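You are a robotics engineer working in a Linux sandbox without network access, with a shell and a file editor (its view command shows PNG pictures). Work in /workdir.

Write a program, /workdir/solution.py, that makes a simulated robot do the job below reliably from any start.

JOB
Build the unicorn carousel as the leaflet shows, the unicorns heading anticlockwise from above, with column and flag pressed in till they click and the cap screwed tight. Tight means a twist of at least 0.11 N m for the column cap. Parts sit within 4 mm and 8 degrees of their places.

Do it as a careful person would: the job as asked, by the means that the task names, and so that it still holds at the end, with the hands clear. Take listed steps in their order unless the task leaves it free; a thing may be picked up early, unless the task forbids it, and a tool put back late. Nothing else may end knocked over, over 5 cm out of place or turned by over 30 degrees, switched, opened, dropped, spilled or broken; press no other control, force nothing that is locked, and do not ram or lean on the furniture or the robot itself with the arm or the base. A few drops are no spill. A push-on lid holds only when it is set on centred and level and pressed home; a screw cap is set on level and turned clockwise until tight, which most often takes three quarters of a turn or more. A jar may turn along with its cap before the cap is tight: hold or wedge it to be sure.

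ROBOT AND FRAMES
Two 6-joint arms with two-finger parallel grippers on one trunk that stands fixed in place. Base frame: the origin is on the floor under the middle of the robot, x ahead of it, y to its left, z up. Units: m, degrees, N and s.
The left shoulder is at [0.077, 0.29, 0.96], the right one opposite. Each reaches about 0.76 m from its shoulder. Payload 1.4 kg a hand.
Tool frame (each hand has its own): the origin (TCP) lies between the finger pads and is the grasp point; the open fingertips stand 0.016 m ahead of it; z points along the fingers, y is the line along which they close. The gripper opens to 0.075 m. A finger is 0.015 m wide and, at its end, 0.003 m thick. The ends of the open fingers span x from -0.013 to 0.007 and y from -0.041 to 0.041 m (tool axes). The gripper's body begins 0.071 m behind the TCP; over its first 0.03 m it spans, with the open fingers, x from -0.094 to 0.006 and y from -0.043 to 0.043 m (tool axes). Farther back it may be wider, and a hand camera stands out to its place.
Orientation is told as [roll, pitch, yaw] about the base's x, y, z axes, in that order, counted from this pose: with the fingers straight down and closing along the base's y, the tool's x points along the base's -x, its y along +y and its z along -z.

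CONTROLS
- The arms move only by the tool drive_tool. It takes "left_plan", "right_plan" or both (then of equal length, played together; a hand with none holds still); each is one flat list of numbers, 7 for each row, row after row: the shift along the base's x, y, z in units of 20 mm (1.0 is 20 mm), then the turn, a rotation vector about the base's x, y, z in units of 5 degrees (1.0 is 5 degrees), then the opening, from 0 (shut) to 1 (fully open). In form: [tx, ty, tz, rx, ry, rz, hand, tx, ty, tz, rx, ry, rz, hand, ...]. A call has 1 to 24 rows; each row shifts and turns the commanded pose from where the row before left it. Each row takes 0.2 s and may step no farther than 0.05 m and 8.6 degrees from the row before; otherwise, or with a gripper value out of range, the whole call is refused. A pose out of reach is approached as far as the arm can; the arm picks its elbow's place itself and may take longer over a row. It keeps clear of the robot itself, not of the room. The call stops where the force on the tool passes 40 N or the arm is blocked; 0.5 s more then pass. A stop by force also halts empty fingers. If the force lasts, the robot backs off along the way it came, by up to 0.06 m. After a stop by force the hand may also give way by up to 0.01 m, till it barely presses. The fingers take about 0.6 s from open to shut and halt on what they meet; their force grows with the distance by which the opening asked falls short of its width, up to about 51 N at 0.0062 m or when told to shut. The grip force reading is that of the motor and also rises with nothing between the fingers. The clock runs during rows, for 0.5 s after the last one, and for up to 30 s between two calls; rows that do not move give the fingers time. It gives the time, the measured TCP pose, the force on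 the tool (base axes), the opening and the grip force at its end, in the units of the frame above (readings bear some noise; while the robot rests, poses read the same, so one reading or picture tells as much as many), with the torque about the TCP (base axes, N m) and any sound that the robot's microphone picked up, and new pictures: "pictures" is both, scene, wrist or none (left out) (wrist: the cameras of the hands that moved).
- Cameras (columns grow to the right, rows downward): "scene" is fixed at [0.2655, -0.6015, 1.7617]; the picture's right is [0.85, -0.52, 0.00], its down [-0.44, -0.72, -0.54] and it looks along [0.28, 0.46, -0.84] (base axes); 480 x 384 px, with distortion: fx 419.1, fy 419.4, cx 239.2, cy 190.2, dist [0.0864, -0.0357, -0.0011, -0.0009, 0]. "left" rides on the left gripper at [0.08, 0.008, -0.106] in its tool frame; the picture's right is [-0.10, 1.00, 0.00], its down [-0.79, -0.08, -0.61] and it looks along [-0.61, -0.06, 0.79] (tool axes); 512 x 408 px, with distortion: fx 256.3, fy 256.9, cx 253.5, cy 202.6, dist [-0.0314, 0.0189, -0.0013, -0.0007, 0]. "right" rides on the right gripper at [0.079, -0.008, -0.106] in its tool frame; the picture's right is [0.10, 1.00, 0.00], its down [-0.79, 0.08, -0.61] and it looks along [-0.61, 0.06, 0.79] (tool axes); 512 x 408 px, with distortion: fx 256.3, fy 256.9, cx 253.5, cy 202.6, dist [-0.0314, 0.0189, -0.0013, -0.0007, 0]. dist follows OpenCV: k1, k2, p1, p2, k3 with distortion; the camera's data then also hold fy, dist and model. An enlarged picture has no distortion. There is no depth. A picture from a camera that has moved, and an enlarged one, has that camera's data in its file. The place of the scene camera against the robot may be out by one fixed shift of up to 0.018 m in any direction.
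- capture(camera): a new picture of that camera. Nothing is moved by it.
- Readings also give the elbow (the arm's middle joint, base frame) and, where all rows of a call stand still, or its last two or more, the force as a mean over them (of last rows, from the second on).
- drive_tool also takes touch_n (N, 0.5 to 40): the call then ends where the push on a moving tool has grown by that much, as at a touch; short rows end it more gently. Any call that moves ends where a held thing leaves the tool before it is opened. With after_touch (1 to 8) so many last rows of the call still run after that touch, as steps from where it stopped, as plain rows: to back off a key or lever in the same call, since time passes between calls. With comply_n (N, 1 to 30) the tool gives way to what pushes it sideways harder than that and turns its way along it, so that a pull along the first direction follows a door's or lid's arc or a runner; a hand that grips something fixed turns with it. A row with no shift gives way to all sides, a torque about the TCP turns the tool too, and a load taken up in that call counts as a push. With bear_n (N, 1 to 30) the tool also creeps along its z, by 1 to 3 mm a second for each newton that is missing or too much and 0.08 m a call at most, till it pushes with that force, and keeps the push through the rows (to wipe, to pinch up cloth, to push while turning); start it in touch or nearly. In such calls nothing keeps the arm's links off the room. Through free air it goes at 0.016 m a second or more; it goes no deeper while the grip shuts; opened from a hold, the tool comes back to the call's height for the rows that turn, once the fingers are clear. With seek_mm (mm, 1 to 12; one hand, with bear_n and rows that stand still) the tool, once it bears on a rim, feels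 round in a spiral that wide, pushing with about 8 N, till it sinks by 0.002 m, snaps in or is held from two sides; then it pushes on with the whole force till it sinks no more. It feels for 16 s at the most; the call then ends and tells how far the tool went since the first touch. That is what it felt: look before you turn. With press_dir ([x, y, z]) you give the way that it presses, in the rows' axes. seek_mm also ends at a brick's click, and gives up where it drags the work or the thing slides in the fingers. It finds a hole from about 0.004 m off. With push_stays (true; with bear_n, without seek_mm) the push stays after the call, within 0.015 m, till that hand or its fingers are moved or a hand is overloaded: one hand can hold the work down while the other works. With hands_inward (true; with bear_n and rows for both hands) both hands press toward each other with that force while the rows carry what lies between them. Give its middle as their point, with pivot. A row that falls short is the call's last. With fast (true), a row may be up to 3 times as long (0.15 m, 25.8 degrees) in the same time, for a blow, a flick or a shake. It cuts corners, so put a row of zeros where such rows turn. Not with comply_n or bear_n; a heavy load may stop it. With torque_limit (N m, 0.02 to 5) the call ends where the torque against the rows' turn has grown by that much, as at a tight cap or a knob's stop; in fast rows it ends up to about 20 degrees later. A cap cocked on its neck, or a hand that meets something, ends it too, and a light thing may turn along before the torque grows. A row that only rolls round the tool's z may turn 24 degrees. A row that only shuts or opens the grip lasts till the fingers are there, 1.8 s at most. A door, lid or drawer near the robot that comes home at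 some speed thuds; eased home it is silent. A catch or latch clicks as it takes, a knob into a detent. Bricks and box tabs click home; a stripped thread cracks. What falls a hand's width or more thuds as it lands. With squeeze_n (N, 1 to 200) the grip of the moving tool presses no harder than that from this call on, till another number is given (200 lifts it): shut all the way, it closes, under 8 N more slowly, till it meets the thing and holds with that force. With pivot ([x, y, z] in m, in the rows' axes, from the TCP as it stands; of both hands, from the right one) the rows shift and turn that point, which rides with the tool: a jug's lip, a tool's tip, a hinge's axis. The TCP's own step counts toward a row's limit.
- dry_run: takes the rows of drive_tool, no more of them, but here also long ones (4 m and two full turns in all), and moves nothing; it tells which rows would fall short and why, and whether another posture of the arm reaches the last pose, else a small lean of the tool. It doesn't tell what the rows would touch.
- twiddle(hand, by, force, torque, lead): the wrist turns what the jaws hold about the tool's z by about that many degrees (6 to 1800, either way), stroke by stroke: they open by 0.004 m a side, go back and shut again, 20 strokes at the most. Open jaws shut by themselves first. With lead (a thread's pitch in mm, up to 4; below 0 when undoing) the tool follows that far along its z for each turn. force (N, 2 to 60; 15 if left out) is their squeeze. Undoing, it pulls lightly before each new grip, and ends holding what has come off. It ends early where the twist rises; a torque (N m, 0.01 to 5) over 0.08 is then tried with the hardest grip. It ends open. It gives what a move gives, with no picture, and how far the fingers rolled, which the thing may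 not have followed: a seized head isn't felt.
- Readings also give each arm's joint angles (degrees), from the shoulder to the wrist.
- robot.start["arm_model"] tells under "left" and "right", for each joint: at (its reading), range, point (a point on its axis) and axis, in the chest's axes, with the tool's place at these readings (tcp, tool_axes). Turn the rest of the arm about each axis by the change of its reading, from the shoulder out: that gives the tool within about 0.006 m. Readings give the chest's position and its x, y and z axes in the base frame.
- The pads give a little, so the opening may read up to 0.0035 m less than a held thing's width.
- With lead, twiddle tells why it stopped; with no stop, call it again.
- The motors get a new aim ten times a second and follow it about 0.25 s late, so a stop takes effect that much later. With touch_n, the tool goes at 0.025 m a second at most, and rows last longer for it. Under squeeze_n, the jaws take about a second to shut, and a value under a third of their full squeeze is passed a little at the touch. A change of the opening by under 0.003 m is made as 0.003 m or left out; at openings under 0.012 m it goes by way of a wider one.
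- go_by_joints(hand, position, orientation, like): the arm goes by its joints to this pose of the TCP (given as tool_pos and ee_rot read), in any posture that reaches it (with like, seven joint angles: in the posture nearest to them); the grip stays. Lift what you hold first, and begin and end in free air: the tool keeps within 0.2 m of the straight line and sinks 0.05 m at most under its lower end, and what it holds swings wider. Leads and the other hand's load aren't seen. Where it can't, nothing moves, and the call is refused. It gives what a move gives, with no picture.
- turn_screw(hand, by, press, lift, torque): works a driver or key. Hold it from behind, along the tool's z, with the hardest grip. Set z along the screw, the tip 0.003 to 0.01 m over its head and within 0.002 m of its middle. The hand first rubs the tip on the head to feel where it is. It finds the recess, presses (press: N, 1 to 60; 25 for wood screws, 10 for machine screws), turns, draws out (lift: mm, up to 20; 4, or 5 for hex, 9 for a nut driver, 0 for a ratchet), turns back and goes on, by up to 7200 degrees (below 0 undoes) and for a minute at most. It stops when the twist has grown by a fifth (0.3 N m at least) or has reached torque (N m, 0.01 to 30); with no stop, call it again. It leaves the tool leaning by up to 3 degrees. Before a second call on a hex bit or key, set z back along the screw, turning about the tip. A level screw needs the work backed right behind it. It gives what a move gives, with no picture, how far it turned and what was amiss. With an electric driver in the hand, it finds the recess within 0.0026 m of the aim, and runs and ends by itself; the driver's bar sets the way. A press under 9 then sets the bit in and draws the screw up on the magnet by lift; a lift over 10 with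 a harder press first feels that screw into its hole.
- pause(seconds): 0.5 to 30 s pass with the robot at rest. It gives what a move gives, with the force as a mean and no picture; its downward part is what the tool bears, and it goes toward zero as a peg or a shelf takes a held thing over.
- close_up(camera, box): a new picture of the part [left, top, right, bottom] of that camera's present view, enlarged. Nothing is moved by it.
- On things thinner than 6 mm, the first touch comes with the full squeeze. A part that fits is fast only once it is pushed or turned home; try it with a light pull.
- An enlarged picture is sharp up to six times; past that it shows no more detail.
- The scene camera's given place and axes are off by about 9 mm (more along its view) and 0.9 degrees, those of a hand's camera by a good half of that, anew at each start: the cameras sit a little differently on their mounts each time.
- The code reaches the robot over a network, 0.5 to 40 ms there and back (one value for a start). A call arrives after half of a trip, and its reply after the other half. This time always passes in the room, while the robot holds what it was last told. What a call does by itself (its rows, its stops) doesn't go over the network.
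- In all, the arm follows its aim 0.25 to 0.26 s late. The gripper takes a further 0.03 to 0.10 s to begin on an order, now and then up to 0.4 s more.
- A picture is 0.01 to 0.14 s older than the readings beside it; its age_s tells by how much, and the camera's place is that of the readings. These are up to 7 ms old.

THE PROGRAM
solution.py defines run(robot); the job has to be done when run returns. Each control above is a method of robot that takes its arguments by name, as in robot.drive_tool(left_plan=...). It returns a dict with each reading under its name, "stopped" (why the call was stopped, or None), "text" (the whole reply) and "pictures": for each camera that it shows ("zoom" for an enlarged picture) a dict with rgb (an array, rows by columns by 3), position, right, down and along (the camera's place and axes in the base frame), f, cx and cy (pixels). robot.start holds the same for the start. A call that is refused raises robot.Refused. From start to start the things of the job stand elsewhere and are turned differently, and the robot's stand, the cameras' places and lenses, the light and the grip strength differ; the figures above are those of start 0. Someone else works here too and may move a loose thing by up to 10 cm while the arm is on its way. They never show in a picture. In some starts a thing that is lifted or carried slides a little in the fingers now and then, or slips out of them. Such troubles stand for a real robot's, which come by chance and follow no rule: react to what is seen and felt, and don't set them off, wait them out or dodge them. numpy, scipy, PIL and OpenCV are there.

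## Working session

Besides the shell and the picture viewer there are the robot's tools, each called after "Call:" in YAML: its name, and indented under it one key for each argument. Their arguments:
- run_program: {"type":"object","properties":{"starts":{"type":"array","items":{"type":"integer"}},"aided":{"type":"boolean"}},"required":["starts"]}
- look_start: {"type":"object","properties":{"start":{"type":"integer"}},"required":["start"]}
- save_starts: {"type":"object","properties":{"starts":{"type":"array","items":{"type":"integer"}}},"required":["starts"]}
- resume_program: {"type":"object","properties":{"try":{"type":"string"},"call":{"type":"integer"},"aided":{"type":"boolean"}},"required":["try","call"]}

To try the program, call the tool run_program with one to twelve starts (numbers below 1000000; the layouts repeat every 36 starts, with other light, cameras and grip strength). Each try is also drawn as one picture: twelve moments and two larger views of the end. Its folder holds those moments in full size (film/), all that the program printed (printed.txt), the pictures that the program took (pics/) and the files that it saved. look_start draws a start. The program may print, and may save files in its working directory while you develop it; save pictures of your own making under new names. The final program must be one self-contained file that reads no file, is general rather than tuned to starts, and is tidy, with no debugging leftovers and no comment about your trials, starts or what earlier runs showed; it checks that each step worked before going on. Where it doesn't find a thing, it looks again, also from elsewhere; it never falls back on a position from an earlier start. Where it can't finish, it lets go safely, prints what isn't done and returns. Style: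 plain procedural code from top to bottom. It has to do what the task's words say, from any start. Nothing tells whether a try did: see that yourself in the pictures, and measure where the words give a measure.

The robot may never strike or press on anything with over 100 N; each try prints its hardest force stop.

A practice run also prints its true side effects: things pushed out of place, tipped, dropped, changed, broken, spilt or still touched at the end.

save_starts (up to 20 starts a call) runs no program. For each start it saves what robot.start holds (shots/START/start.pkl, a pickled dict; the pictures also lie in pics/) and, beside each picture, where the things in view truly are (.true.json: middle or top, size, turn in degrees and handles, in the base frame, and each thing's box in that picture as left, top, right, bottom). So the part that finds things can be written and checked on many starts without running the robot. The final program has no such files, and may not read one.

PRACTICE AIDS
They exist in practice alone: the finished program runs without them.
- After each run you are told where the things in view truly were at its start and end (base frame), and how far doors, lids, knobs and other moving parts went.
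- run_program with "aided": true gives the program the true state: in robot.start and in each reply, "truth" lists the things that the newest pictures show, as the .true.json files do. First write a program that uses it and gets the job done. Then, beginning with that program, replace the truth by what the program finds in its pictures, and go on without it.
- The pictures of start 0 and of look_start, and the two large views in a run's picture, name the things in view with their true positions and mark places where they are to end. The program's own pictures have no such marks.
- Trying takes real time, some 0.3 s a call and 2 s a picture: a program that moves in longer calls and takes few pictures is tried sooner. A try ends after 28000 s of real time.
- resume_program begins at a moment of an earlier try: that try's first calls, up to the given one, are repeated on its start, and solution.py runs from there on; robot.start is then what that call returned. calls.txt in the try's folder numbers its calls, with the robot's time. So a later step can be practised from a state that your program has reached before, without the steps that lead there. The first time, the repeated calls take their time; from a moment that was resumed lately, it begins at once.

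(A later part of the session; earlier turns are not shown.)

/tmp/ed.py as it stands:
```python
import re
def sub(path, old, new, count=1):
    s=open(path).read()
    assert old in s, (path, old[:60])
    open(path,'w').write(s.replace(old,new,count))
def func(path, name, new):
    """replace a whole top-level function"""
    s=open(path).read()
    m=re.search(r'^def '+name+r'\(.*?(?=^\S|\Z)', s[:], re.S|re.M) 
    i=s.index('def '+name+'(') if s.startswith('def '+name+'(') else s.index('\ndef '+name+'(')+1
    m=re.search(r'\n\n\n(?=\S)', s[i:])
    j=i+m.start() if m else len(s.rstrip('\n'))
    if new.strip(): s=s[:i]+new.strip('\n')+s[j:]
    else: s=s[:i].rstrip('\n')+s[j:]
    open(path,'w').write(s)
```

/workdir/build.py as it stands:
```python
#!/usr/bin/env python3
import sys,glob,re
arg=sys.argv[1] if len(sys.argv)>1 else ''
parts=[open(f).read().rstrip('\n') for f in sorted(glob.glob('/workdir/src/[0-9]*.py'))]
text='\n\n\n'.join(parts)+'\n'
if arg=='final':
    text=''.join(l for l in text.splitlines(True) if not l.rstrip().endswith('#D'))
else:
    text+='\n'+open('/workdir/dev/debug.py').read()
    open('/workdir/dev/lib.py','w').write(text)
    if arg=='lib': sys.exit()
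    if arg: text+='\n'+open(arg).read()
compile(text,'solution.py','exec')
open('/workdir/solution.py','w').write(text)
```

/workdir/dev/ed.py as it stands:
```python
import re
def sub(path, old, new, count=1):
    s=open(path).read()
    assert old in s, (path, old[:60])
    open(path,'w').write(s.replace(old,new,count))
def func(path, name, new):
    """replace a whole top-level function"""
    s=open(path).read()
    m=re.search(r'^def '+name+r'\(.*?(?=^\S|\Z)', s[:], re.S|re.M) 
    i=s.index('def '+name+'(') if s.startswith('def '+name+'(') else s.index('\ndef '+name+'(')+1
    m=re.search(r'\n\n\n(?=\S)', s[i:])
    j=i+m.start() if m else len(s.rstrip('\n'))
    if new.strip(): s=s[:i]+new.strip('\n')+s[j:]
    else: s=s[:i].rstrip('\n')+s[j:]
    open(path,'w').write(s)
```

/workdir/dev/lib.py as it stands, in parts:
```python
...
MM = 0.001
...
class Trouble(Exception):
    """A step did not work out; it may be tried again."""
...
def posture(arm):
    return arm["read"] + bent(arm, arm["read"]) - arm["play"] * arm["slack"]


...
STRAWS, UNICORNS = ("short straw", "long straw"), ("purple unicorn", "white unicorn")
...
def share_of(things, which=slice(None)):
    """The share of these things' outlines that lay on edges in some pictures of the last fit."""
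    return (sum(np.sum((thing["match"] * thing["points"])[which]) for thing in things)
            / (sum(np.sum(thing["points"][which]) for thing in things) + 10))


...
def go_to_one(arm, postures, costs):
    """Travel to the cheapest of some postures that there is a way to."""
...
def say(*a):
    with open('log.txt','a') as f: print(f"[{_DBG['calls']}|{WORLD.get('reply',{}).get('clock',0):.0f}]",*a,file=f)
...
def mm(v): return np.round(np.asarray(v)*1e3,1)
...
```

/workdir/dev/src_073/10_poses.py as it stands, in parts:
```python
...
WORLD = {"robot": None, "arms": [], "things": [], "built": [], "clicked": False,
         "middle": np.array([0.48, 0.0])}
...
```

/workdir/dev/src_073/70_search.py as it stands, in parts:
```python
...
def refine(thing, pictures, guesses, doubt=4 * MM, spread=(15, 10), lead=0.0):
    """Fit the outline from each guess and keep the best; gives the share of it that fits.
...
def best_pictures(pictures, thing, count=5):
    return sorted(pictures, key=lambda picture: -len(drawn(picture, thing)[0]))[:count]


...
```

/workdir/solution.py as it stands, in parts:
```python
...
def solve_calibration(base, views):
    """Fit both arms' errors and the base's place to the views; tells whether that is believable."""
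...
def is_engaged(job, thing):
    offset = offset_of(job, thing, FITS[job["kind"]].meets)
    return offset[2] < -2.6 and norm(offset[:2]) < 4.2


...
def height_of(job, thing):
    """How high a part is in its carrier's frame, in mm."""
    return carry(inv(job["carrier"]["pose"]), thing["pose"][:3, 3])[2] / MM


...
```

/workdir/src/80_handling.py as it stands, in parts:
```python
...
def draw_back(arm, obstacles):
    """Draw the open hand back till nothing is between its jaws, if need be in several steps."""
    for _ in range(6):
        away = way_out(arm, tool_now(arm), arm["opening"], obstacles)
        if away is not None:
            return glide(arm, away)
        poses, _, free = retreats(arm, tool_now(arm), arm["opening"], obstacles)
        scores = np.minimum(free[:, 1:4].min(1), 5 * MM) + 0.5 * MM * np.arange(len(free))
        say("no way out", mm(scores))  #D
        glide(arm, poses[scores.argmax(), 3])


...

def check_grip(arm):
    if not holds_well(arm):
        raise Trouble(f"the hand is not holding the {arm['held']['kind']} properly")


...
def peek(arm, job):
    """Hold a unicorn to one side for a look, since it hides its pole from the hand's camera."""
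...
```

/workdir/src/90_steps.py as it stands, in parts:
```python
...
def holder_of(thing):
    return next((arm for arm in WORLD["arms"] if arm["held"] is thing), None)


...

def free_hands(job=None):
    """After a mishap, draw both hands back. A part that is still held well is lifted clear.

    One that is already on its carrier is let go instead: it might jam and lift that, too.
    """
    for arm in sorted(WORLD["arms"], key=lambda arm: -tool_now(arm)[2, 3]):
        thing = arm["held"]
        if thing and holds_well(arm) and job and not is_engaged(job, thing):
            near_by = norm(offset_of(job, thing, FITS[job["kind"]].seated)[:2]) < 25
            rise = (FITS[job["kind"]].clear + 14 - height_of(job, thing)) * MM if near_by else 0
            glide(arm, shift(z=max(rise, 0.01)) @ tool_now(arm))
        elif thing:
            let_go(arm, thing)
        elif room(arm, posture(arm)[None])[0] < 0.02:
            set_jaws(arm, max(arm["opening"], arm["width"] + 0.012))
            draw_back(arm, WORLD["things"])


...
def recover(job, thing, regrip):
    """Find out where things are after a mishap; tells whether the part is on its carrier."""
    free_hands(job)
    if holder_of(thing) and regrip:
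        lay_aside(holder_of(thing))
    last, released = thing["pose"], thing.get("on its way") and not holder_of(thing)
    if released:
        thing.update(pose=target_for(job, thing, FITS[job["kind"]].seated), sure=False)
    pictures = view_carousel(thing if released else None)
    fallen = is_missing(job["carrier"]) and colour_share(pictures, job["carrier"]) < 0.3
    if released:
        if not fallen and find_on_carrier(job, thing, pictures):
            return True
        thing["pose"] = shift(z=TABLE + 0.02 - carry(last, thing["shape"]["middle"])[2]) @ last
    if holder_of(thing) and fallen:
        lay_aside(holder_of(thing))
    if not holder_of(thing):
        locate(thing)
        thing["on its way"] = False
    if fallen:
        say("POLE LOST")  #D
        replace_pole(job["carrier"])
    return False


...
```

```bash
cd /workdir; python3 - <<'E'
import sys
sys.path.insert(0,'/workdir/dev')
from ed import *
sub('src/80_handling.py','''def check_grip(arm):
''','''def is_squashed(arm):
    """Whether the hand presses a unicorn so flat that its hole is too narrow for a pole."""
    return arm["held"]["kind"] in UNICORNS and arm["width"] < 9.8 * MM


def check_grip(arm):
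''')
sub('src/80_handling.py','''    for _ in range(6):
        if job["kind"] in UNICORNS:
            peek(arm, job)
''','''    for _ in range(6):
        if is_squashed(arm):
            raise Trouble(f"the {job['kind']} is squashed")
        if job["kind"] in UNICORNS:
            peek(arm, job)
''')
sub('src/90_steps.py','''    if holder_of(thing) and regrip:
''','''    if holder_of(thing) and (regrip or is_squashed(holder_of(thing))):
''')
E
for s in 54 42 48 49 53; do echo == $s; grep -E "MISHAP|TIPPED|LOST|shove|line up|carousel moved|no way out" runs/073_start$s/log.txt | cut -c1-110; done
```

```text
== 54
[310|640] MISHAP the pole does not go home
[319|662] TIPPED share 0.42 colours 0.04 [-0.47  2.62  4.36] 12.12
[423|864] MISHAP the pole is not in its place
[703|1278] MISHAP the short straw has missed its pole
[1357|2472] MISHAP the hand is not holding the flag properly
== 42
[346|703] MISHAP the pole is not in its place
[731|1333] MISHAP the purple unicorn does not go on
[821|1455] MISHAP the purple unicorn has missed its pole
[1306|2378] shove right 2.3 [11.8 10.4  0.1] [-29.4 -22.9   0. ] [ 0.31  0.14 -0.94] [ 0.  0.  9. 12.  9.] [ 6
== 48
[572|1096] MISHAP the long straw has missed its pole
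[763|1389] MISHAP the white unicorn does not go on
[906|1579] MISHAP the white unicorn does not go on
[1172|2068] MISHAP the carousel is not as it was
[1186|2104] MISHAP the carousel is not as it was
[1297|2399] MISHAP the cap cannot be taken
[1528|2827] line up white unicorn 2.5 90.0 [2.89 2.7  2.82 3.75  inf  inf 3.87 2.7  2.54 2.79 2.92 3.04]
[1550|2899] line up white unicorn 0.0 0.0 [3.86  inf  inf 4.18 2.58 0.04 2.22 2.44 2.53 2.71 2.87 3.26]
[1571|2963] line up white unicorn 0.0 0.0 [3.81  inf  inf 4.5  2.6  0.05 2.27 2.44 2.53 2.73 2.87 3.27]
[1661|3154] MISHAP the flag is not in its place
== 49
[202|454] shove right 5.7 [ 43.6 -10.3  10.8] [-59.3   9.1  -9. ] [ 0.77  0.2  -0.61] [27. 36. 45. 45. 39.] [ 
== 53
```

```bash
cd /workdir; ./lg 073_start54 "settled|axle|poles |aim |look " 150 280 440 | head -90
```

```text
[282|594] gap 7.4
[282|594] take pole right share 0.73 colours 0.95 [-3.2 -0.6  8.8][-3.18 -0.74 -0.02]
[284|601]   width 4.8 17.8 [-0.9 -0.5  0.5][-0.26 -0.16  0.14]
[290|623] watch seen 1.00 1.00 across 0.96 [ 92.6 253.9 168.7]
[290|623] right [  9.55  16.81 125.35  45.3  -29.97  78.52]
[292|623] in hand 0.36/0.49 0.72/0.88 0.47/0.76 0.37/0.77 [-2.8 -9.7 -5.7][-7.19  0.88 -0.12]
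[292|623]   ends [-0.4 -0.9 -0.7][-0.38  0.18 -0.03]
[296|629] plunge -1.5 [-0.07  1.26  0.05 -0.15 -0.32 -0.09] [-3.    1.    1.1  -0.11  0.02 -0.02]
[298|629] engage [-0.6  -1.1  -1.49] aimed [0.  0.8] landed [1.1 0.6]
[299|632] plunge -3.1 [-0.21  0.73  0.   -0.04 -0.57 -0.18] [-4.4   1.3   2.5  -0.08 -0.01 -0.02]
[301|632] engage [-0.58 -1.13 -2.43] aimed [0.  0.8] landed [1.2 0.6]
[302|634] lower 0.0 3.5 [0.9 1.6 3.6][ 0.31  0.19 -0.01] [ 5.2  -0.4   0.7  -0.11  0.09 -0.03]
[304|634] engage [-0.7  -0.84 -4.08]
[305|637] lower 0.8 6.8 [-1.8  4.6  6.8][ 1.49  1.02 -0.27] [ 2.3   0.1   2.9  -0.08  0.07 -0.05]
[307|637]   spin found -2 [29. 27. 12. -4.]
[307|637] seat 0.8 [-0.98 -1.86  7.74]
[308|640] lower 1.2 7.4 [0.4 2.6 7.5][ 1.04  0.52 -0.39] [ 3.3  -1.4   3.4  -0.04  0.05  0.05]
[310|640] seat 1.2 [-1.24 -2.46  8.68]
[310|640] MISHAP the pole does not go home
[319|662] ON share 0.25 colours 0.05 of 0.05 [ 0.2 -1.1  1.6][0.46 0.25 0.  ]
[319|662] ON share 0.25 colours 0.05 of 0.05 [ 0.2 -1.2  1.4][0.39 0.34 0.  ]
[319|662] ON share 0.38 colours 0.04 of 0.05 [ 2.2 -2.7 16.6][-0.67 -0.73 -0.  ]
[319|662] TIPPED share 0.42 colours 0.04 [-0.47  2.62  4.36] 12.12
[323|675] recognise pole share 0.91 colours 0.95 [ 287.8 -182.7  742.2] lean 89.7 moved 111.8
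[323|675] gap -1.0
[323|675] choose pole 2.7 0.0
[323|675] plan pole right 1.0
[327|688] gap -4.2
[327|688] take pole right share 0.77 colours 0.96 [-4.2 -0.8  4.9][1.67 1.54 0.63]
[330|695]   width 4.8 17.7 [-1.  -0.2  0. ][ 0.    0.4  -0.31]
[334|712] watch seen 1.00 1.00 across 0.92 [-238.2   76.4  263.7]
[334|712] right [  7.02   7.32 138.    30.48 -60.14 -82.89]
[336|712]   ends [-0.   0.6  0.1][ 1.16  0.3  -0.02]
[342|721] plunge -2.0 [ 0.    1.09  0.02 -0.21  0.    0.56] [-2.1   0.5   1.9   0.02 -0.02  0.01]
[344|721] engage [-0.38  0.27 -2.04] aimed [ 0.3 -0. ] landed [-0.4  0.3]
[345|724] plunge -4.3 [ 0.    0.56  0.   -0.1   0.    0.  ] [-2.1   1.1   2.1  -0.02  0.05 -0.03]
[347|724] engage [-0.43  0.34 -4.32] aimed [ 0.3 -0. ] landed [-0.4  0.3]
[348|726] lower 0.8 -0.1 [ 0.6 -0.7 -0.1][-0.08  0.41 -0.5 ] [ 0.6  -2.1   3.3   0.02  0.02  0.04]
[350|726] seat 0.8 [-0.32 -0.17  0.28]
[354|731] ON share 0.93 colours 0.93 of 0.20 [-0.8 -0.6 -0.5][-2.55  3.18 -0.55]
[354|731] saved w04
[354|731] choose pole 0.2 0.0
[354|731] PUT pole real 390 MB 701
[354|731] plan pole right 0.2
[359|746] gap -2.6
[359|746] take pole right share 0.88 colours 0.95 [-3.6 -0.   1.3][ 1.8  -0.08  0.01]
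[363|755]   width 5.3 18.3 [-0.5  0.8 -0.3][-0.09  0.04  0.12]
[368|776] watch seen 1.00 1.00 across 0.95 [ 17.1 280.8 159.2]
[368|776] right [  2.75  25.62 111.89  48.72 -34.    80.93]
[370|776]   ends [ 0.1 -0.1 -0.2][ 0.02 -0.09  0.  ]
[376|785] plunge -4.8 [ 0.    1.33  0.   -0.36  0.19  0.  ] [-3.    0.4   1.8   0.05  0.01  0.01]
[378|785] engage [ 0.01  0.1  -4.89] aimed [0.4 0.2] landed [-0.  -0.1]
[379|788] lower 0.8 -0.7 [-0.6 -1.  -0.7][-0.05  0.15 -0.28] [-0.5  -1.5   3.5   0.11  0.04  0.03]
[381|788] seat 0.8 [ 0.3   0.34 -0.48]
[385|792] ON share 0.93 colours 0.49 of 0.46 [-0.8  2.5 -1.3][0.5  0.06 0.09]
[385|792] saved w05
[385|792] choose pole 0.3 0.0
[385|792] PUT pole real 428 MB 701
[385|792] plan pole right 0.2
[391|812] gap -2.4
[391|812] take pole right share 0.86 colours 0.95 [-4.1 -2.1  1.3][-2.44  2.21 -0.04]
[394|818]   width 5.1 16.9 [-1.4 -0.4 -0.3][ 0.29 -0.13  0.01]
[398|833] watch seen 1.00 1.00 across 0.99 [185.1 181.  177. ]
[398|833] right [ 68.24  28.48 110.79  48.12  40.35 -79.59]
[400|833]   ends [-0.2 -0.2 -0.9][ 0.02  0.05 -0.  ]
[414|857] plunge -1.7 [ 0.    1.02  0.    0.07 -0.    0.  ] [ 0.4  -1.5   1.6   0.04  0.03 -0.04]
[416|857] engage [-0.91  0.35 -2.66] aimed [-0.2 -0.1] landed [-0.9 -0.3]
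[417|860] lower 0.8 -2.4 [-2.1 -0.2 -2.4][ 0.25  0.29 -0.01] [-0.1   1.6   2.1  -0.02 -0.06 -0.03]
[419|860]   spin found 2 [ 20.  16.  -0. -75.]
[419|860] seat 0.8 [ 0.41  0.09 -1.16]
[423|864] ON share 0.73 colours 0.49 of 0.22 [-3.9 -3.5 -0.9][0.33 2.99 0.01]
[423|864] MISHAP the pole is not in its place
[433|892] ON share 0.56 colours 0.73 of 0.71 [ 1.  -0.3  4.5][ 0.96 -0.33  0.01]
[433|892] plan pole left 0.2
[437|907] gap -11.0
[437|907] take pole left share 0.91 colours 0.95 [-0.  -2.9 -3.8][-0.28  3.77 -0.11]
[440|915]   width 5.1 16.4 [-0.8  0.2 -0. ][-0.12  0.06 -0.18]
```

```bash
cd /workdir; ./lg 073_start42 "settled|axle|poles |aim |look " 150 315 400 | head -50
```

```text
[317|661]   width 4.8 18.0 [-0.1  0.1 -0.6][ 0.25 -0.61 -0.39]
[322|680] watch seen 1.00 1.00 across 1.00 [-244.6   -8.8  173. ]
[322|680] right [ 12.39  38.31  95.67  51.21 -51.74  83.96]
[324|680]   ends [ 0.2 -0.4  0.4][-0.15  0.05 -0.  ]
[334|694] plunge -1.6 [ 0.    0.58  0.   -0.12 -0.    0.17] [-1.6  -0.7   1.3   0.03 -0.04  0.08]
[336|694] engage [-0.1  -0.32 -1.19] aimed [-0.   0.2] landed [0.3 0.2]
[337|697] plunge -3.5 [ 0.03  0.36  0.01 -0.   -0.    0.01] [-0.3  -1.5   1.7  -0.01 -0.01  0.04]
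[339|697] engage [ 0.98 -0.16 -3.55] aimed [-0.   0.2] landed [-0.7  0.7]
[340|699] lower 0.8 -2.2 [-1.4 -0.4 -2.2][ 0.   -0.02  0.02] [-0.2   0.1   3.8   0.07  0.02 -0.02]
[342|699] seat 0.8 [ 0.83  0.34 -1.27]
[346|703] ON share 0.39 colours 0.58 of 0.31 [-0.   1.5 -0.1][-0.67 -0.43 -0.  ]
[346|703] ON share 0.44 colours 0.48 of 0.31 [-0.2  2.1  4.3][ 0.39 -0.22 -0.  ]
[346|703] MISHAP the pole is not in its place
[352|722] ON share 0.68 colours 0.79 of 0.49 [0.8 0.4 2.6][-1.87 -0.09 -0.07]
[352|722] plan pole right 0.2
[355|729] gap -11.5
[355|729] take pole right share 0.85 colours 0.95 [-1.3 -0.6 -2.2][-3.13  2.85 -0.21]
[360|740]   width 5.0 18.9 [-1.6 -1.1 -0.3][-0.57  0.52 -0.39]
[361|745] watch seen 0.00 1.00 across 0.99 [-258.2  -30.3  181.8]
[364|747]   ends [ 0.5  0.8 -0.2][ 2.73 -0.97 -0.11]
[371|755] plunge -5.0 [ 0.    1.13  0.   -0.01  0.   -0.3 ] [-3.4   0.2   0.7  -0.02  0.01 -0.01]
[373|755] engage [ 0.48  0.31 -5.01] aimed [ 0.1 -0.2] landed [-0.6  0. ]
[374|758] lower 0.8 -1.4 [-2.3 -0.5 -1.4][0.16 0.42 0.1 ] [ 1.    0.4   2.6  -0.06  0.04  0.  ]
[376|758] seat 0.8 [0.77 0.32 0.41]
[380|762] ON share 0.76 colours 0.91 of 0.59 [-0.3 -0.2  0.9][-2.45  0.24  0.02]
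[380|762] saved w05
[380|762] choose pole 0.3 0.0
[380|762] PUT pole real 407 MB 675
[380|762] plan pole right 0.2
[385|780] gap 0.3
[385|780] take pole right share 0.88 colours 0.95 [ 1.9 -2.1  1.4][5.56 0.18 0.05]
[390|792]   width 4.8 19.4 [-1.7  0.3 -0.2][ 0.49  0.39 -0.19]
[393|803] watch seen 1.00 1.00 across 0.99 [-95.  212.9 109.2]
[393|803] right [ 52.41   8.28 132.51  -4.46  17.1   17.22]
[395|803]   ends [ 0.2  0.  -0.2][-0.13 -0.03 -0.01]
```

```bash
cd /workdir; python3 - <<'E'
import sys
sys.path.insert(0,'/workdir/dev')
from ed import *
sub('src/90_steps.py','''def free_hands(job=None):
''','''def would_stay(job, thing):
    """Whether a held part is far enough on its carrier to be let go."""
    return is_engaged(job, thing) and (job["kind"] != "pole" or height_of(job, thing) < 8)


def free_hands(job=None):
''')
sub('src/90_steps.py','job and not is_engaged(job, thing):','job and not would_stay(job, thing):')
E
./build.py final; awk 'length>100' solution.py; grep -nE "say\(|_DBG|looked|#D|\bpass\b|_tm|md\(|mm\(|dg\(" solution.py; wc solution.py; cat > /tmp/unused.py <<'E'
import ast,re,builtins
s=open('/workdir/solution.py').read();t=ast.parse(s)
names=[n.name for n in t.body if isinstance(n,(ast.FunctionDef,ast.ClassDef))]
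for n in t.body:
    if isinstance(n,ast.Assign):
        for x in ast.walk(n):
            if isinstance(x,ast.Name) and isinstance(x.ctx,ast.Store): names.append(x.id)
    if isinstance(n,(ast.Import,ast.ImportFrom)):
        names+= [(a.asname or a.name).split('.')[0] for a in n.names]
loads={x.id for x in ast.walk(t) if isinstance(x,ast.Name) and isinstance(x.ctx,ast.Load)}
print('unused',[n for n in names if n not in loads])
for f in t.body:
    if isinstance(f,ast.FunctionDef):
        st={x.id for x in ast.walk(f) if isinstance(x,ast.Name) and isinstance(x.ctx,ast.Store)}|{a.arg for x in ast.walk(f) if isinstance(x,ast.arguments) for a in x.args+x.kwonlyargs+[v for v in (x.vararg,x.kwarg) if v]}|{x.name for x in ast.walk(f) if isinstance(x,(ast.FunctionDef,ast.ExceptHandler))}
        ld={x.id for x in ast.walk(f) if isinstance(x,ast.Name) and isinstance(x.ctx,ast.Load)}
        u=[x for x in ld if x not in st and x not in names and not hasattr(builtins,x)]
        v=[x for x in st if x and x not in ld and x!='_' and x!=f.name]
        if u or v: print(f.name,'undefined',u,'unused',v)
E
python3 /tmp/unused.py; cp /tmp/unused.py dev/unused.py
```

```text
301:        pass
387:    will do are moved, each from a little way off, until the readings pass the gauge.
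2544:    from the carrier's axis that arc will pass, as far as the pictures tell.
2680:        pass
  3396  20137 159925 solution.py
unused ['_']
stock_boards undefined [] unused ['share']
poor_sight undefined [] unused ['column']
watch undefined [] unused ['i']
check_headings undefined [] unused ['trouble']
make_room undefined [] unused ['trouble']
```

```bash
cd /workdir; grep -n "def stock_boards" -A32 src/70_search.py | cut -c1-170; grep -n "def check_headings" -A40 src/87_headings.py | cut -c1-150; grep -n "def go_to_one" -A16 src/*.py | cut -c1-150; sed -n 296,303p solution.py
```

```text
313:def stock_boards(pictures):
314-    """Tell the two boards apart and put in the poles and unicorns that stand on them."""
315-    shape = SHAPES["unicorn board"]
316-    maps = evidence(pictures, {"kind": "unicorn board", "shape": shape})
317-    stable = max(things_of("board"), key=lambda board: support(
318-        pictures, maps, shape, board["pose"] @ turn(Z, np.arange(4) * 90 * DEG)).sum(1).max())
319-    for board in things_of("board"):
320-        board["kind"] = "unicorn board" if board is stable else "pole board"
321-        board["shape"] = SHAPES[board["kind"]]
322-        options = board["pose"] @ turn(Z, np.arange(4) * 90 * DEG)
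323-        if board is stable:
324-            options = [options[support(pictures, maps, shape, options).sum(1).argmax()]]
325-        share = refine(board, best_pictures(pictures, board), options, 0.006)
326-        say(board["kind"], f"{share:.2f}", dg(bearing(board["pose"][:3, 0])))  #D
327-    rack, stable = things_of("pole board")[0]["pose"], things_of("unicorn board")[0]["pose"]
328-    poses = np.array([stable @ shift(x * MM, y * MM, BOARD * MM) @ turn(Z, np.pi)
329-                      for x, y in UNICORN_PEGS])
330-    probe = {"kind": "purple unicorn", "shape": SHAPES["purple unicorn"]}
331-    purple = support(pictures, evidence(pictures, probe), probe["shape"], poses).sum(1)
332-    say("purple", purple)  #D
333-    for pose, score in zip(poses, purple):
334-        kind = "purple unicorn" if score > np.median(purple) else "white unicorn"
335-        new_thing(kind, pose)["sure"] = True
336-    for x, y in RACK_HOLES:
337-        new_thing("pole", rack @ shift(x * MM, y * MM, BOARD * MM))["sure"] = True
338-
339-
340-def find_base():
341-    """Find the base by its colour and calibrate the arms on it."""
342-    for arm in WORLD["arms"]:
343-        park(arm)
344-    base = new_thing("base", np.eye(4))
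345-    points = lattice(np.arange(0.3, 0.7, 0.06), np.arange(-0.18, 0.2, 0.06), [TABLE])
92:def check_headings():
93-    """The unicorns sit loosely, so the work on the carousel may have turned some of them."""
94-    for _ in range(8):
95-        try:
96-            view_unicorns()
97-            unicorn = min(things_of(*UNICORNS), key=lambda one: one["seat"][0, 0])
98-            if unicorn["seat"][0, 0] > np.cos(5 * DEG):
99-                return
100-            line_up(unicorn)
101-        except Trouble as trouble:
102-            say("MISHAP", trouble)  #D
103-            free_hands()
104-    if things_of("flag")[0]["placed"]:
105-        raise Trouble("a unicorn stays out of line")
src/65_views.py:54:def go_to_one(arm, postures, costs):
src/65_views.py-55-    """Travel to the cheapest of some postures that there is a way to."""
src/65_views.py-56-    for i in np.argsort(costs)[:4]:
src/65_views.py-57-        path = find_way(arm, postures[i])
src/65_views.py-58-        if path:
src/65_views.py-59-            follow(arm, path)
src/65_views.py-60-            return i
src/65_views.py-61-    raise NoWay(f"there is no posture for the {arm['side']} arm to go to")
src/65_views.py-62-
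src/65_views.py-63-
src/65_views.py-64-def effort(arm, postures):
src/65_views.py-65-    return norm((postures - posture(arm)) * [1, 1, 1, 0.5, 0.5, 0.3], axis=-1)
src/65_views.py-66-
src/65_views.py-67-
src/65_views.py-68-def park(arm):
src/65_views.py-69-    """Draw the arm back to its own side; with a part in its hand, it stays above the table."""
src/65_views.py-70-    rest = np.array([15 * arm["sign"], -15, 90, 75, 0, 0]) * DEG
    try:
        take_readings(WORLD["robot"].go_by_joints(
            hand=arm["side"], position=reply[arm["side"] + "_tool_pos"],
            orientation=reply[arm["side"] + "_ee_rot"], like=reply[arm["side"] + "_joint angles"]))
    except WORLD["robot"].Refused:
        pass
```

```bash
cd /workdir; grep -n "go_to_one\|MISHAP" src/*.py | cut -c1-140; grep -n "def say" -A8 dev/debug.py; grep -n "class Trouble" -B2 -A14 src/*.py | cut -c1-130; sed -n 1,30p src/10_poses.py
```

```text
src/65_views.py:48:        i = go_to_one(arm, postures, 0.05 * effort(arm, postures) - gain)
src/65_views.py:54:def go_to_one(arm, postures, costs):
src/65_views.py:155:            go_to_one(arm, postures, -apart if own else effort(arm, postures))
src/70_search.py:356:                say("MISHAP", trouble)  #D
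src/80_handling.py:318:    i = go_to_one(watcher, postures, costs)
src/87_headings.py:102:            say("MISHAP", trouble)  #D
src/90_steps.py:270:                say("MISHAP", trouble)  #D
src/90_steps.py:293:                say("MISHAP", trouble)  #D
src/90_steps.py:307:            say("MISHAP", trouble)  #D
4:def say(*a):
5-    with open('log.txt','a') as f: print(f"[{_DBG['calls']}|{WORLD.get('reply',{}).get('clock',0):.0f}]",*a,file=f)
6-def trace(arm,plan,reply):
7-    _DBG['calls']+=1
8-    if [l for l in reply['text'].splitlines() if not l.startswith(('left_','right_','chest','clock','stops so')) and 'allow a turn' not in l]: say('EVENT',arm['side'],[l for l in reply['text'].splitlines() if not l.startswith(('left_','right_','chest','clock','stops so')) and 'allow a turn' not in l])
9-def mm(v): return np.round(np.asarray(v)*1e3,1)
10-def dg(v): return np.round(np.asarray(v)/DEG,2)
11-def md(v): return f'{mm(v[:3])}{dg(v[3:])}'
12-def radial(arm,v):
src/10_poses.py-26-
src/10_poses.py-27-
src/10_poses.py:28:class Trouble(Exception):
src/10_poses.py-29-    """A step did not work out; it may be tried again."""
src/10_poses.py-30-
src/10_poses.py-31-
src/10_poses.py-32-class Stopped(Trouble):
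src/10_poses.py-33-    """The robot ended a move early."""
src/10_poses.py-34-
src/10_poses.py-35-
src/10_poses.py-36-class NoWay(Trouble):
src/10_poses.py-37-    """There is no clear way for an arm."""
src/10_poses.py-38-
src/10_poses.py-39-
src/10_poses.py-40-# ---------------------------------------------------------------------------------------- poses
src/10_poses.py-41-
src/10_poses.py-42-def shift(x=0.0, y=0.0, z=0.0):
"""Build the unicorn carousel with two soft arms and their hand cameras.

The arms are first calibrated on the carousel's base. Every part is found by its colour and then
located by fitting its outline. Grasps and paths are sampled and checked against a model of the
table. While one hand brings a part to its place the other one watches, so that each fit is
aimed from two views. Poses are 4 x 4 matrices in the base frame; the tables of shapes are in mm.
"""
import itertools
import re
from collections import namedtuple

import cv2
import numpy as np
from numpy.linalg import inv, norm
from scipy.optimize import least_squares
from scipy.spatial.transform import Rotation

MM = 0.001
DEG = np.pi / 180
TABLE = 0.74
UP = np.array([0.0, 0.0, 1.0])
X, Y, Z = 0, 1, 2
RANDOM = np.random.default_rng(0)
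WORLD = {"robot": None, "arms": [], "things": [], "built": [], "clicked": False,
         "middle": np.array([0.48, 0.0])}


class Trouble(Exception):
    """A step did not work out; it may be tried again."""
```

```bash
cd /workdir; sed -n 345,384p src/70_search.py | cut -c1-140; python3 - <<'E'
import sys,re
sys.path.insert(0,'/workdir/dev')
from ed import *
sub('src/10_poses.py','''    """There is no clear way for an arm."""

''','''    """There is no clear way for an arm."""


def report(trouble):
    print(f"At {WORLD['reply']['clock']:.0f} s: {trouble}.")
    say("MISHAP", trouble)  #D

''')
for f in ('70_search','87_headings','90_steps'):
    p=f'src/{f}.py'; s=open(p).read()
    s=s.replace('say("MISHAP", trouble)  #D','report(trouble)')
    open(p,'w').write(s)
sub('src/80_handling.py','''    i = go_to_one(watcher, postures, costs)
    say("watch", f"seen {mouth[i]:.2f} {rest[i]:.2f} across {across[i]:.2f}", mm(ways[i]))  #D
''','''    go_to_one(watcher, postures, costs)
    i = np.argmin(norm(postures - posture(watcher), axis=1))  #D
    say("watch", f"seen {mouth[i]:.2f} {rest[i]:.2f} across {across[i]:.2f}", mm(ways[i]))  #D
''')
sub('src/70_search.py','''        share = refine(board, best_pictures(pictures, board), options, 0.006)
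        say(board["kind"], f"{share:.2f}", dg''','''        refine(board, best_pictures(pictures, board), options, 0.006)
        say(board["kind"], f"{share_of([board]):.2f}", dg''')
E
grep -n "def refine" -A28 src/70_search.py | cut -c1-130;  grep -n "def share_of" -A8 src/*.py | cut -c1-130
```

```text
    points = lattice(np.arange(0.3, 0.7, 0.06), np.arange(-0.18, 0.2, 0.06), [TABLE])
    for arm in WORLD["arms"] * 2:
        park(other(arm))
        postures = viewpoints(arm, points.mean(0), 0.13, (0.36, 0.5), (50, 90))
        pictures = [snap(arm) for _ in tour(arm, postures, points, WORLD["things"], 2, 0.42)]
        for pose in search(base, pictures, evidence(pictures, base)):
            base["pose"] = pose
            things_of("walls")[0]["pose"] = shift(*pose[:2, 3], TABLE)
            try:
                calibrate(base)
            except Trouble as trouble:  #D
                say("MISHAP", trouble)  #D
                solve_calibration(base, [[], []])  #D
                continue  #D
            except Trouble:
                solve_calibration(base, [[], []])
                continue
            base.update(sure=True, home=base["pose"])
            WORLD["middle"] = base["pose"][:2, 3]
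            return
    raise Trouble("the base is not to be found")


def take_stock():
    """Find everything on the table, keeping high above it until it is known."""
    new_thing("stand", np.eye(4))
    new_thing("walls", shift(0.45, 0.1, TABLE))
    unknown = new_thing("unknown", np.eye(4))
    find_base()
    pictures = survey_table()
    WORLD["tiles"] = pictures  #D
    find_large("leaflet", pictures)
    for kind in ("deck", "canopy", "column"):
        find_small(kind, pictures)
    find_large("board", pictures)
    find_large("board", pictures)
    stock_boards(pictures)
    for kind in ["disc", "cap", "crown", "flag"] + ["long straw", "short straw"] * 2:
        find_small(kind, pictures)
    WORLD["things"] = all_but(unknown)
113:def refine(thing, pictures, guesses, doubt=4 * MM, spread=(15, 10), lead=0.0):
114-    """Fit the outline from each guess and keep the best; gives the share of it that fits.
115-
116-    The first guess has a lead over the others.
117-    """
118-    if thing["shape"].get("level"):
119-        spread = (20, 20, 1), (0.3, 0.3, 10)
120-    cameras, found = [picture["pose"] for picture in pictures], []
121-    draw, _DBG["draw"] = _DBG.get("draw"), 0  #D
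122-    for thing["pose"] in guesses:
123-        fit(pictures, [([thing], doubt)],
124-            [near(thing, *spread)] + [near(picture, 0.8, 0.15) for picture in pictures])
125-        share = share_of([thing])
126-        found.append((share + 0.4 * colour_share(pictures, thing) + lead * (not found),
127-                      thing["pose"], thing["match"], thing["points"]))
128-        for picture, camera in zip(pictures, cameras):
129-            picture["pose"] = camera
130-    _, thing["pose"], thing["match"], thing["points"] = max(found, key=lambda option: option[0])
131-    _DBG["draw"] = draw; fitted(pictures, [thing], None)  #D
132-    return share_of([thing])
133-
134-
135-def refit(thing, pictures, doubt=4 * MM, spread=(15, 10)):
136-    """Fit a thing that may have come to lean a little; a pole is also tried along its length."""
137-    shape = thing["shape"]
138-    foot = shape["corners"][carry(thing["pose"], shape["corners"])[:, 2].argmin()]
139-    share = refine(thing, pictures, tipped(thing["pose"], foot, 4, 12), doubt, spread, 0.1)
140-    if thing["kind"] != "pole":
141-        return share
src/60_vision.py:304:def share_of(things, which=slice(None)):
src/60_vision.py-305-    """The share of these things' outlines that lay on edges in some pictures of the last fit."""
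src/60_vision.py-306-    return (sum(np.sum((thing["match"] * thing["points"])[which]) for thing in things)
src/60_vision.py-307-            / (sum(np.sum(thing["points"][which]) for thing in things) + 10))
```

```bash
cd /workdir; python3 - <<'E'
import sys,re
sys.path.insert(0,'/workdir/dev')
from ed import *
sub('src/70_search.py','''            except Trouble as trouble:  #D
                report(trouble)
                solve_calibration(base, [[], []])  #D
                continue  #D
            except Trouble:
                solve_calibration''','''            except Trouble as trouble:
                report(trouble)
                solve_calibration''')
E
./build.py final && python3 dev/unused.py; grep -n "report(" solution.py; grep -n "reply" src/30_motion.py | head -20; ./build.py; cp -r src dev/src_074
```

```text
unused ['_']
poor_sight undefined [] unused ['column']
40:def report(trouble):
1696:                report(trouble)
3042:            report(trouble)
3309:                report(trouble)
3330:                report(trouble)
3344:            report(trouble)
3:def take_readings(reply):
5:        joints = read_joints(arm, reply)
8:        arm["width"] = reply[arm["side"] + "_grip_width"]
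9:        arm["wrench"] = np.r_[reply[arm["side"] + "_force"], reply[arm["side"] + "_moment"]]
10:        arm["lost"] |= f"({arm['side']} hand): the held thing left" in reply.get("text", "")
13:    for sound in re.findall(r"\b(snap|pop)\b", reply.get("text", "")):
15:    WORLD["reply"] = reply  #D
43:        reply = WORLD["robot"].drive_tool(**{arm["side"] + "_plan": plan.ravel().tolist()},
46:        take_readings(reply)
47:        trace(arm, plan, reply)  #D
48:        if reply["stopped"]:
50:            command_anew(arm, reply)
52:        if "out of reach" in reply["text"]:
53:            command_anew(arm, reply)
57:def command_anew(arm, reply):
62:            hand=arm["side"], position=reply[arm["side"] + "_tool_pos"],
63:            orientation=reply[arm["side"] + "_ee_rot"], like=reply[arm["side"] + "_joint angles"]))
```

```bash
cd /workdir; python3 - <<'E'
import sys,re
sys.path.insert(0,'/workdir/dev')
from ed import *
sub('src/10_poses.py',"""{WORLD['reply']['clock']:.0f}""","""{WORLD['clock']:.0f}""")
sub('src/10_poses.py','''"clicked": False,
         "middle"''','''"clicked": False, "clock": 0.0,
         "middle"''')
sub('src/30_motion.py','''    WORLD["reply"] = reply  #D
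''','''    WORLD["clock"] = reply["clock"]
    WORLD["reply"] = reply  #D
''')
E
sed -n 1,16p src/30_motion.py; ./build.py final; grep -oE "WORLD\[.[a-z ]+.\]" solution.py | tr "'" '"' | sort | uniq -c; awk 'length>100' solution.py; cat dev/debug.py | sed -n 1,60p | cut -c1-160
```

```text
# --------------------------------------------------------------------------------------- motion

def take_readings(reply):
    for arm in WORLD["arms"]:
        joints = read_joints(arm, reply)
        arm["slack"] = np.clip(arm["slack"] + (joints - arm["read"]) / arm["play"], -1, 1)
        arm["read"] = joints
        arm["width"] = reply[arm["side"] + "_grip_width"]
        arm["wrench"] = np.r_[reply[arm["side"] + "_force"], reply[arm["side"] + "_moment"]]
        arm["lost"] |= f"({arm['side']} hand): the held thing left" in reply.get("text", "")
        if arm["held"]:
            arm["held"].update(pose=tool_now(arm) @ arm["grip"], squash=squash_in(arm))
    for sound in re.findall(r"\b(snap|pop)\b", reply.get("text", "")):
        WORLD["clicked"] = sound == "snap"
    WORLD["clock"] = reply["clock"]
    WORLD["reply"] = reply  #D
     26 WORLD["arms"]
      5 WORLD["built"]
      9 WORLD["clicked"]
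      2 WORLD["clock"]
      4 WORLD["middle"]
      5 WORLD["robot"]
     22 WORLD["things"]
import pickle as _pk, time as _tm, os as _os
np.set_printoptions(precision=2,suppress=True,linewidth=170)
_DBG={'calls':0,'pics':[],'t0':_tm.time()}
def say(*a):
    with open('log.txt','a') as f: print(f"[{_DBG['calls']}|{WORLD.get('reply',{}).get('clock',0):.0f}]",*a,file=f)
def trace(arm,plan,reply):
    _DBG['calls']+=1
    if [l for l in reply['text'].splitlines() if not l.startswith(('left_','right_','chest','clock','stops so')) and 'allow a turn' not in l]: say('EVENT',arm['
def mm(v): return np.round(np.asarray(v)*1e3,1)
def dg(v): return np.round(np.asarray(v)/DEG,2)
def md(v): return f'{mm(v[:3])}{dg(v[3:])}'
def radial(arm,v):
    u=unit((arm['held']['pose'][:3,3]-arm['root'][:3,3])[:2]);return mm([v@u,v@[-u[1],u[0]]])
def keep(name,obj): _pk.dump(obj,open(name+'.pkl','wb'))
def load(path): return _pk.load(open(path,'rb'))
def slim(p): return {**{k:p[k] for k in ('rgb','f','centre','hands')},'pose':p['pose'].copy(),'side':p['arm']['side'] if 'arm' in p else p['side'],'n':p.get('n'
def fat(p):
    p=dict(p);p['smooth']=cv2.GaussianBlur(p['rgb'].astype(np.float32),(0,0),.8);p['pose']=p['pose'].copy();p.setdefault('scale',p['f']/.4);p['loads']=[dict(l,s
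    for a in WORLD['arms']:
        if a['side']==p['side']: p['arm']=a
    return p
def snapped(p,told):
    _DBG['calls']+=1;p['n']=_DBG['calls'];a=p['arm']
    p['drift']=difference(standing(told['position'],told['along'],told['right']),tool_pose(a['stand'],a['read'])@a['given mount'])
    if _DBG.get('keep'): _DBG['pics'].append(dict(slim(p),tag=_DBG.get('tag')))
def overlay(p,things,z=1.5,text=''):
    im=cv2.resize(p['rgb'],None,fx=z,fy=z,interpolation=cv2.INTER_CUBIC)
    for k,t in enumerate(things):
        for x in drawn(p,t)[1]: cv2.circle(im,tuple(np.round(((x+.5)*z-.5)*16).astype(int).tolist()),13,[(255,255,0),(0,255,0),(0,255,255),(255,0,0)][k%4],-1,cv
    im=np.ascontiguousarray(im[::-1,::-1]);cv2.putText(im,text,(4,16),0,.5,(255,255,0),1,cv2.LINE_AA)
    return im
def fitted(pictures,ts,cues):
    _DBG['cues']=cues
    if _DBG.get('draw'):
        _os.makedirs('fit',exist_ok=True)
        for i,p in enumerate(pictures):
            cv2.imwrite(f"fit/{p.get('n',0):04d}.jpg",overlay(p,ts,1,f"{p.get('n')} "+' '.join(f"{t['kind'][:3]}{t['match'][i]*100:.0f}" for t in ts))[:,:,::-1]
def grid(ims,cols=3,scale=1,out='/tmp/a.png'):
    ims=[cv2.resize(np.ascontiguousarray(i),None,fx=scale,fy=scale,interpolation=cv2.INTER_CUBIC if scale>1 else cv2.INTER_AREA) for i in ims]
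    h=max(i.shape[0] for i in ims);w=max(i.shape[1] for i in ims);M=np.zeros(((len(ims)+cols-1)//cols*h,cols*w,3),np.uint8)
    for k,i in enumerate(ims): M[k//cols*h:k//cols*h+i.shape[0],k%cols*w:k%cols*w+i.shape[1]]=i
    cv2.imwrite(out,M[:,:,::-1])
def begin(robot):
    WORLD['robot']=robot;WORLD['arms']=[new_arm('left',1,robot.start),new_arm('right',-1,robot.start)];take_readings(robot.start)
def save_world(name):
    shapes=bare();keep(name,dict(arms=WORLD['arms'],things=WORLD['things'],extra={k:v for k,v in WORLD.items() if k not in ('robot','arms','things','reply','til
    for t,s in zip(WORLD['things'],shapes): t['shape']=s
def load_world(path,robot=None):
    D=load(path);WORLD.update(D['extra']);WORLD['arms']=D['arms'];WORLD['things']=D['things']
    if things_of('room'):
        things_of('room')[0]['kind']='stand';new_thing('walls',shift(*things_of('base')[0]['pose'][:2,3],TABLE))
    for t in D['things']: t['shape']=SHAPES[t['kind']];t.setdefault('lean',np.eye(4));t.setdefault('squash',np.eye(4))
    things_of('base')[0].setdefault('home',shift(*things_of('base')[0]['pose'][:2,3],TABLE))
    if 'middle' not in D['extra']: WORLD['middle']=things_of('base')[0]['pose'][:2,3];WORLD['clicked']=any(t['placed'] for t in things_of('column'))
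    for a in D['arms']: a.setdefault('lost',False)
    if robot: WORLD['robot']=robot;take_readings(robot.start)
    return D
def bare():
    shapes=[t.pop('shape') for t in WORLD['things']]
    return shapes
```

```bash
cd /workdir; ./build.py; rm -rf dev/src_074; cp -r src dev/src_074; df -h /workdir | tail -1; du -sh runs
```

```text
/dev/vda        252G   11G   72G  13% /
8.4G	runs
```

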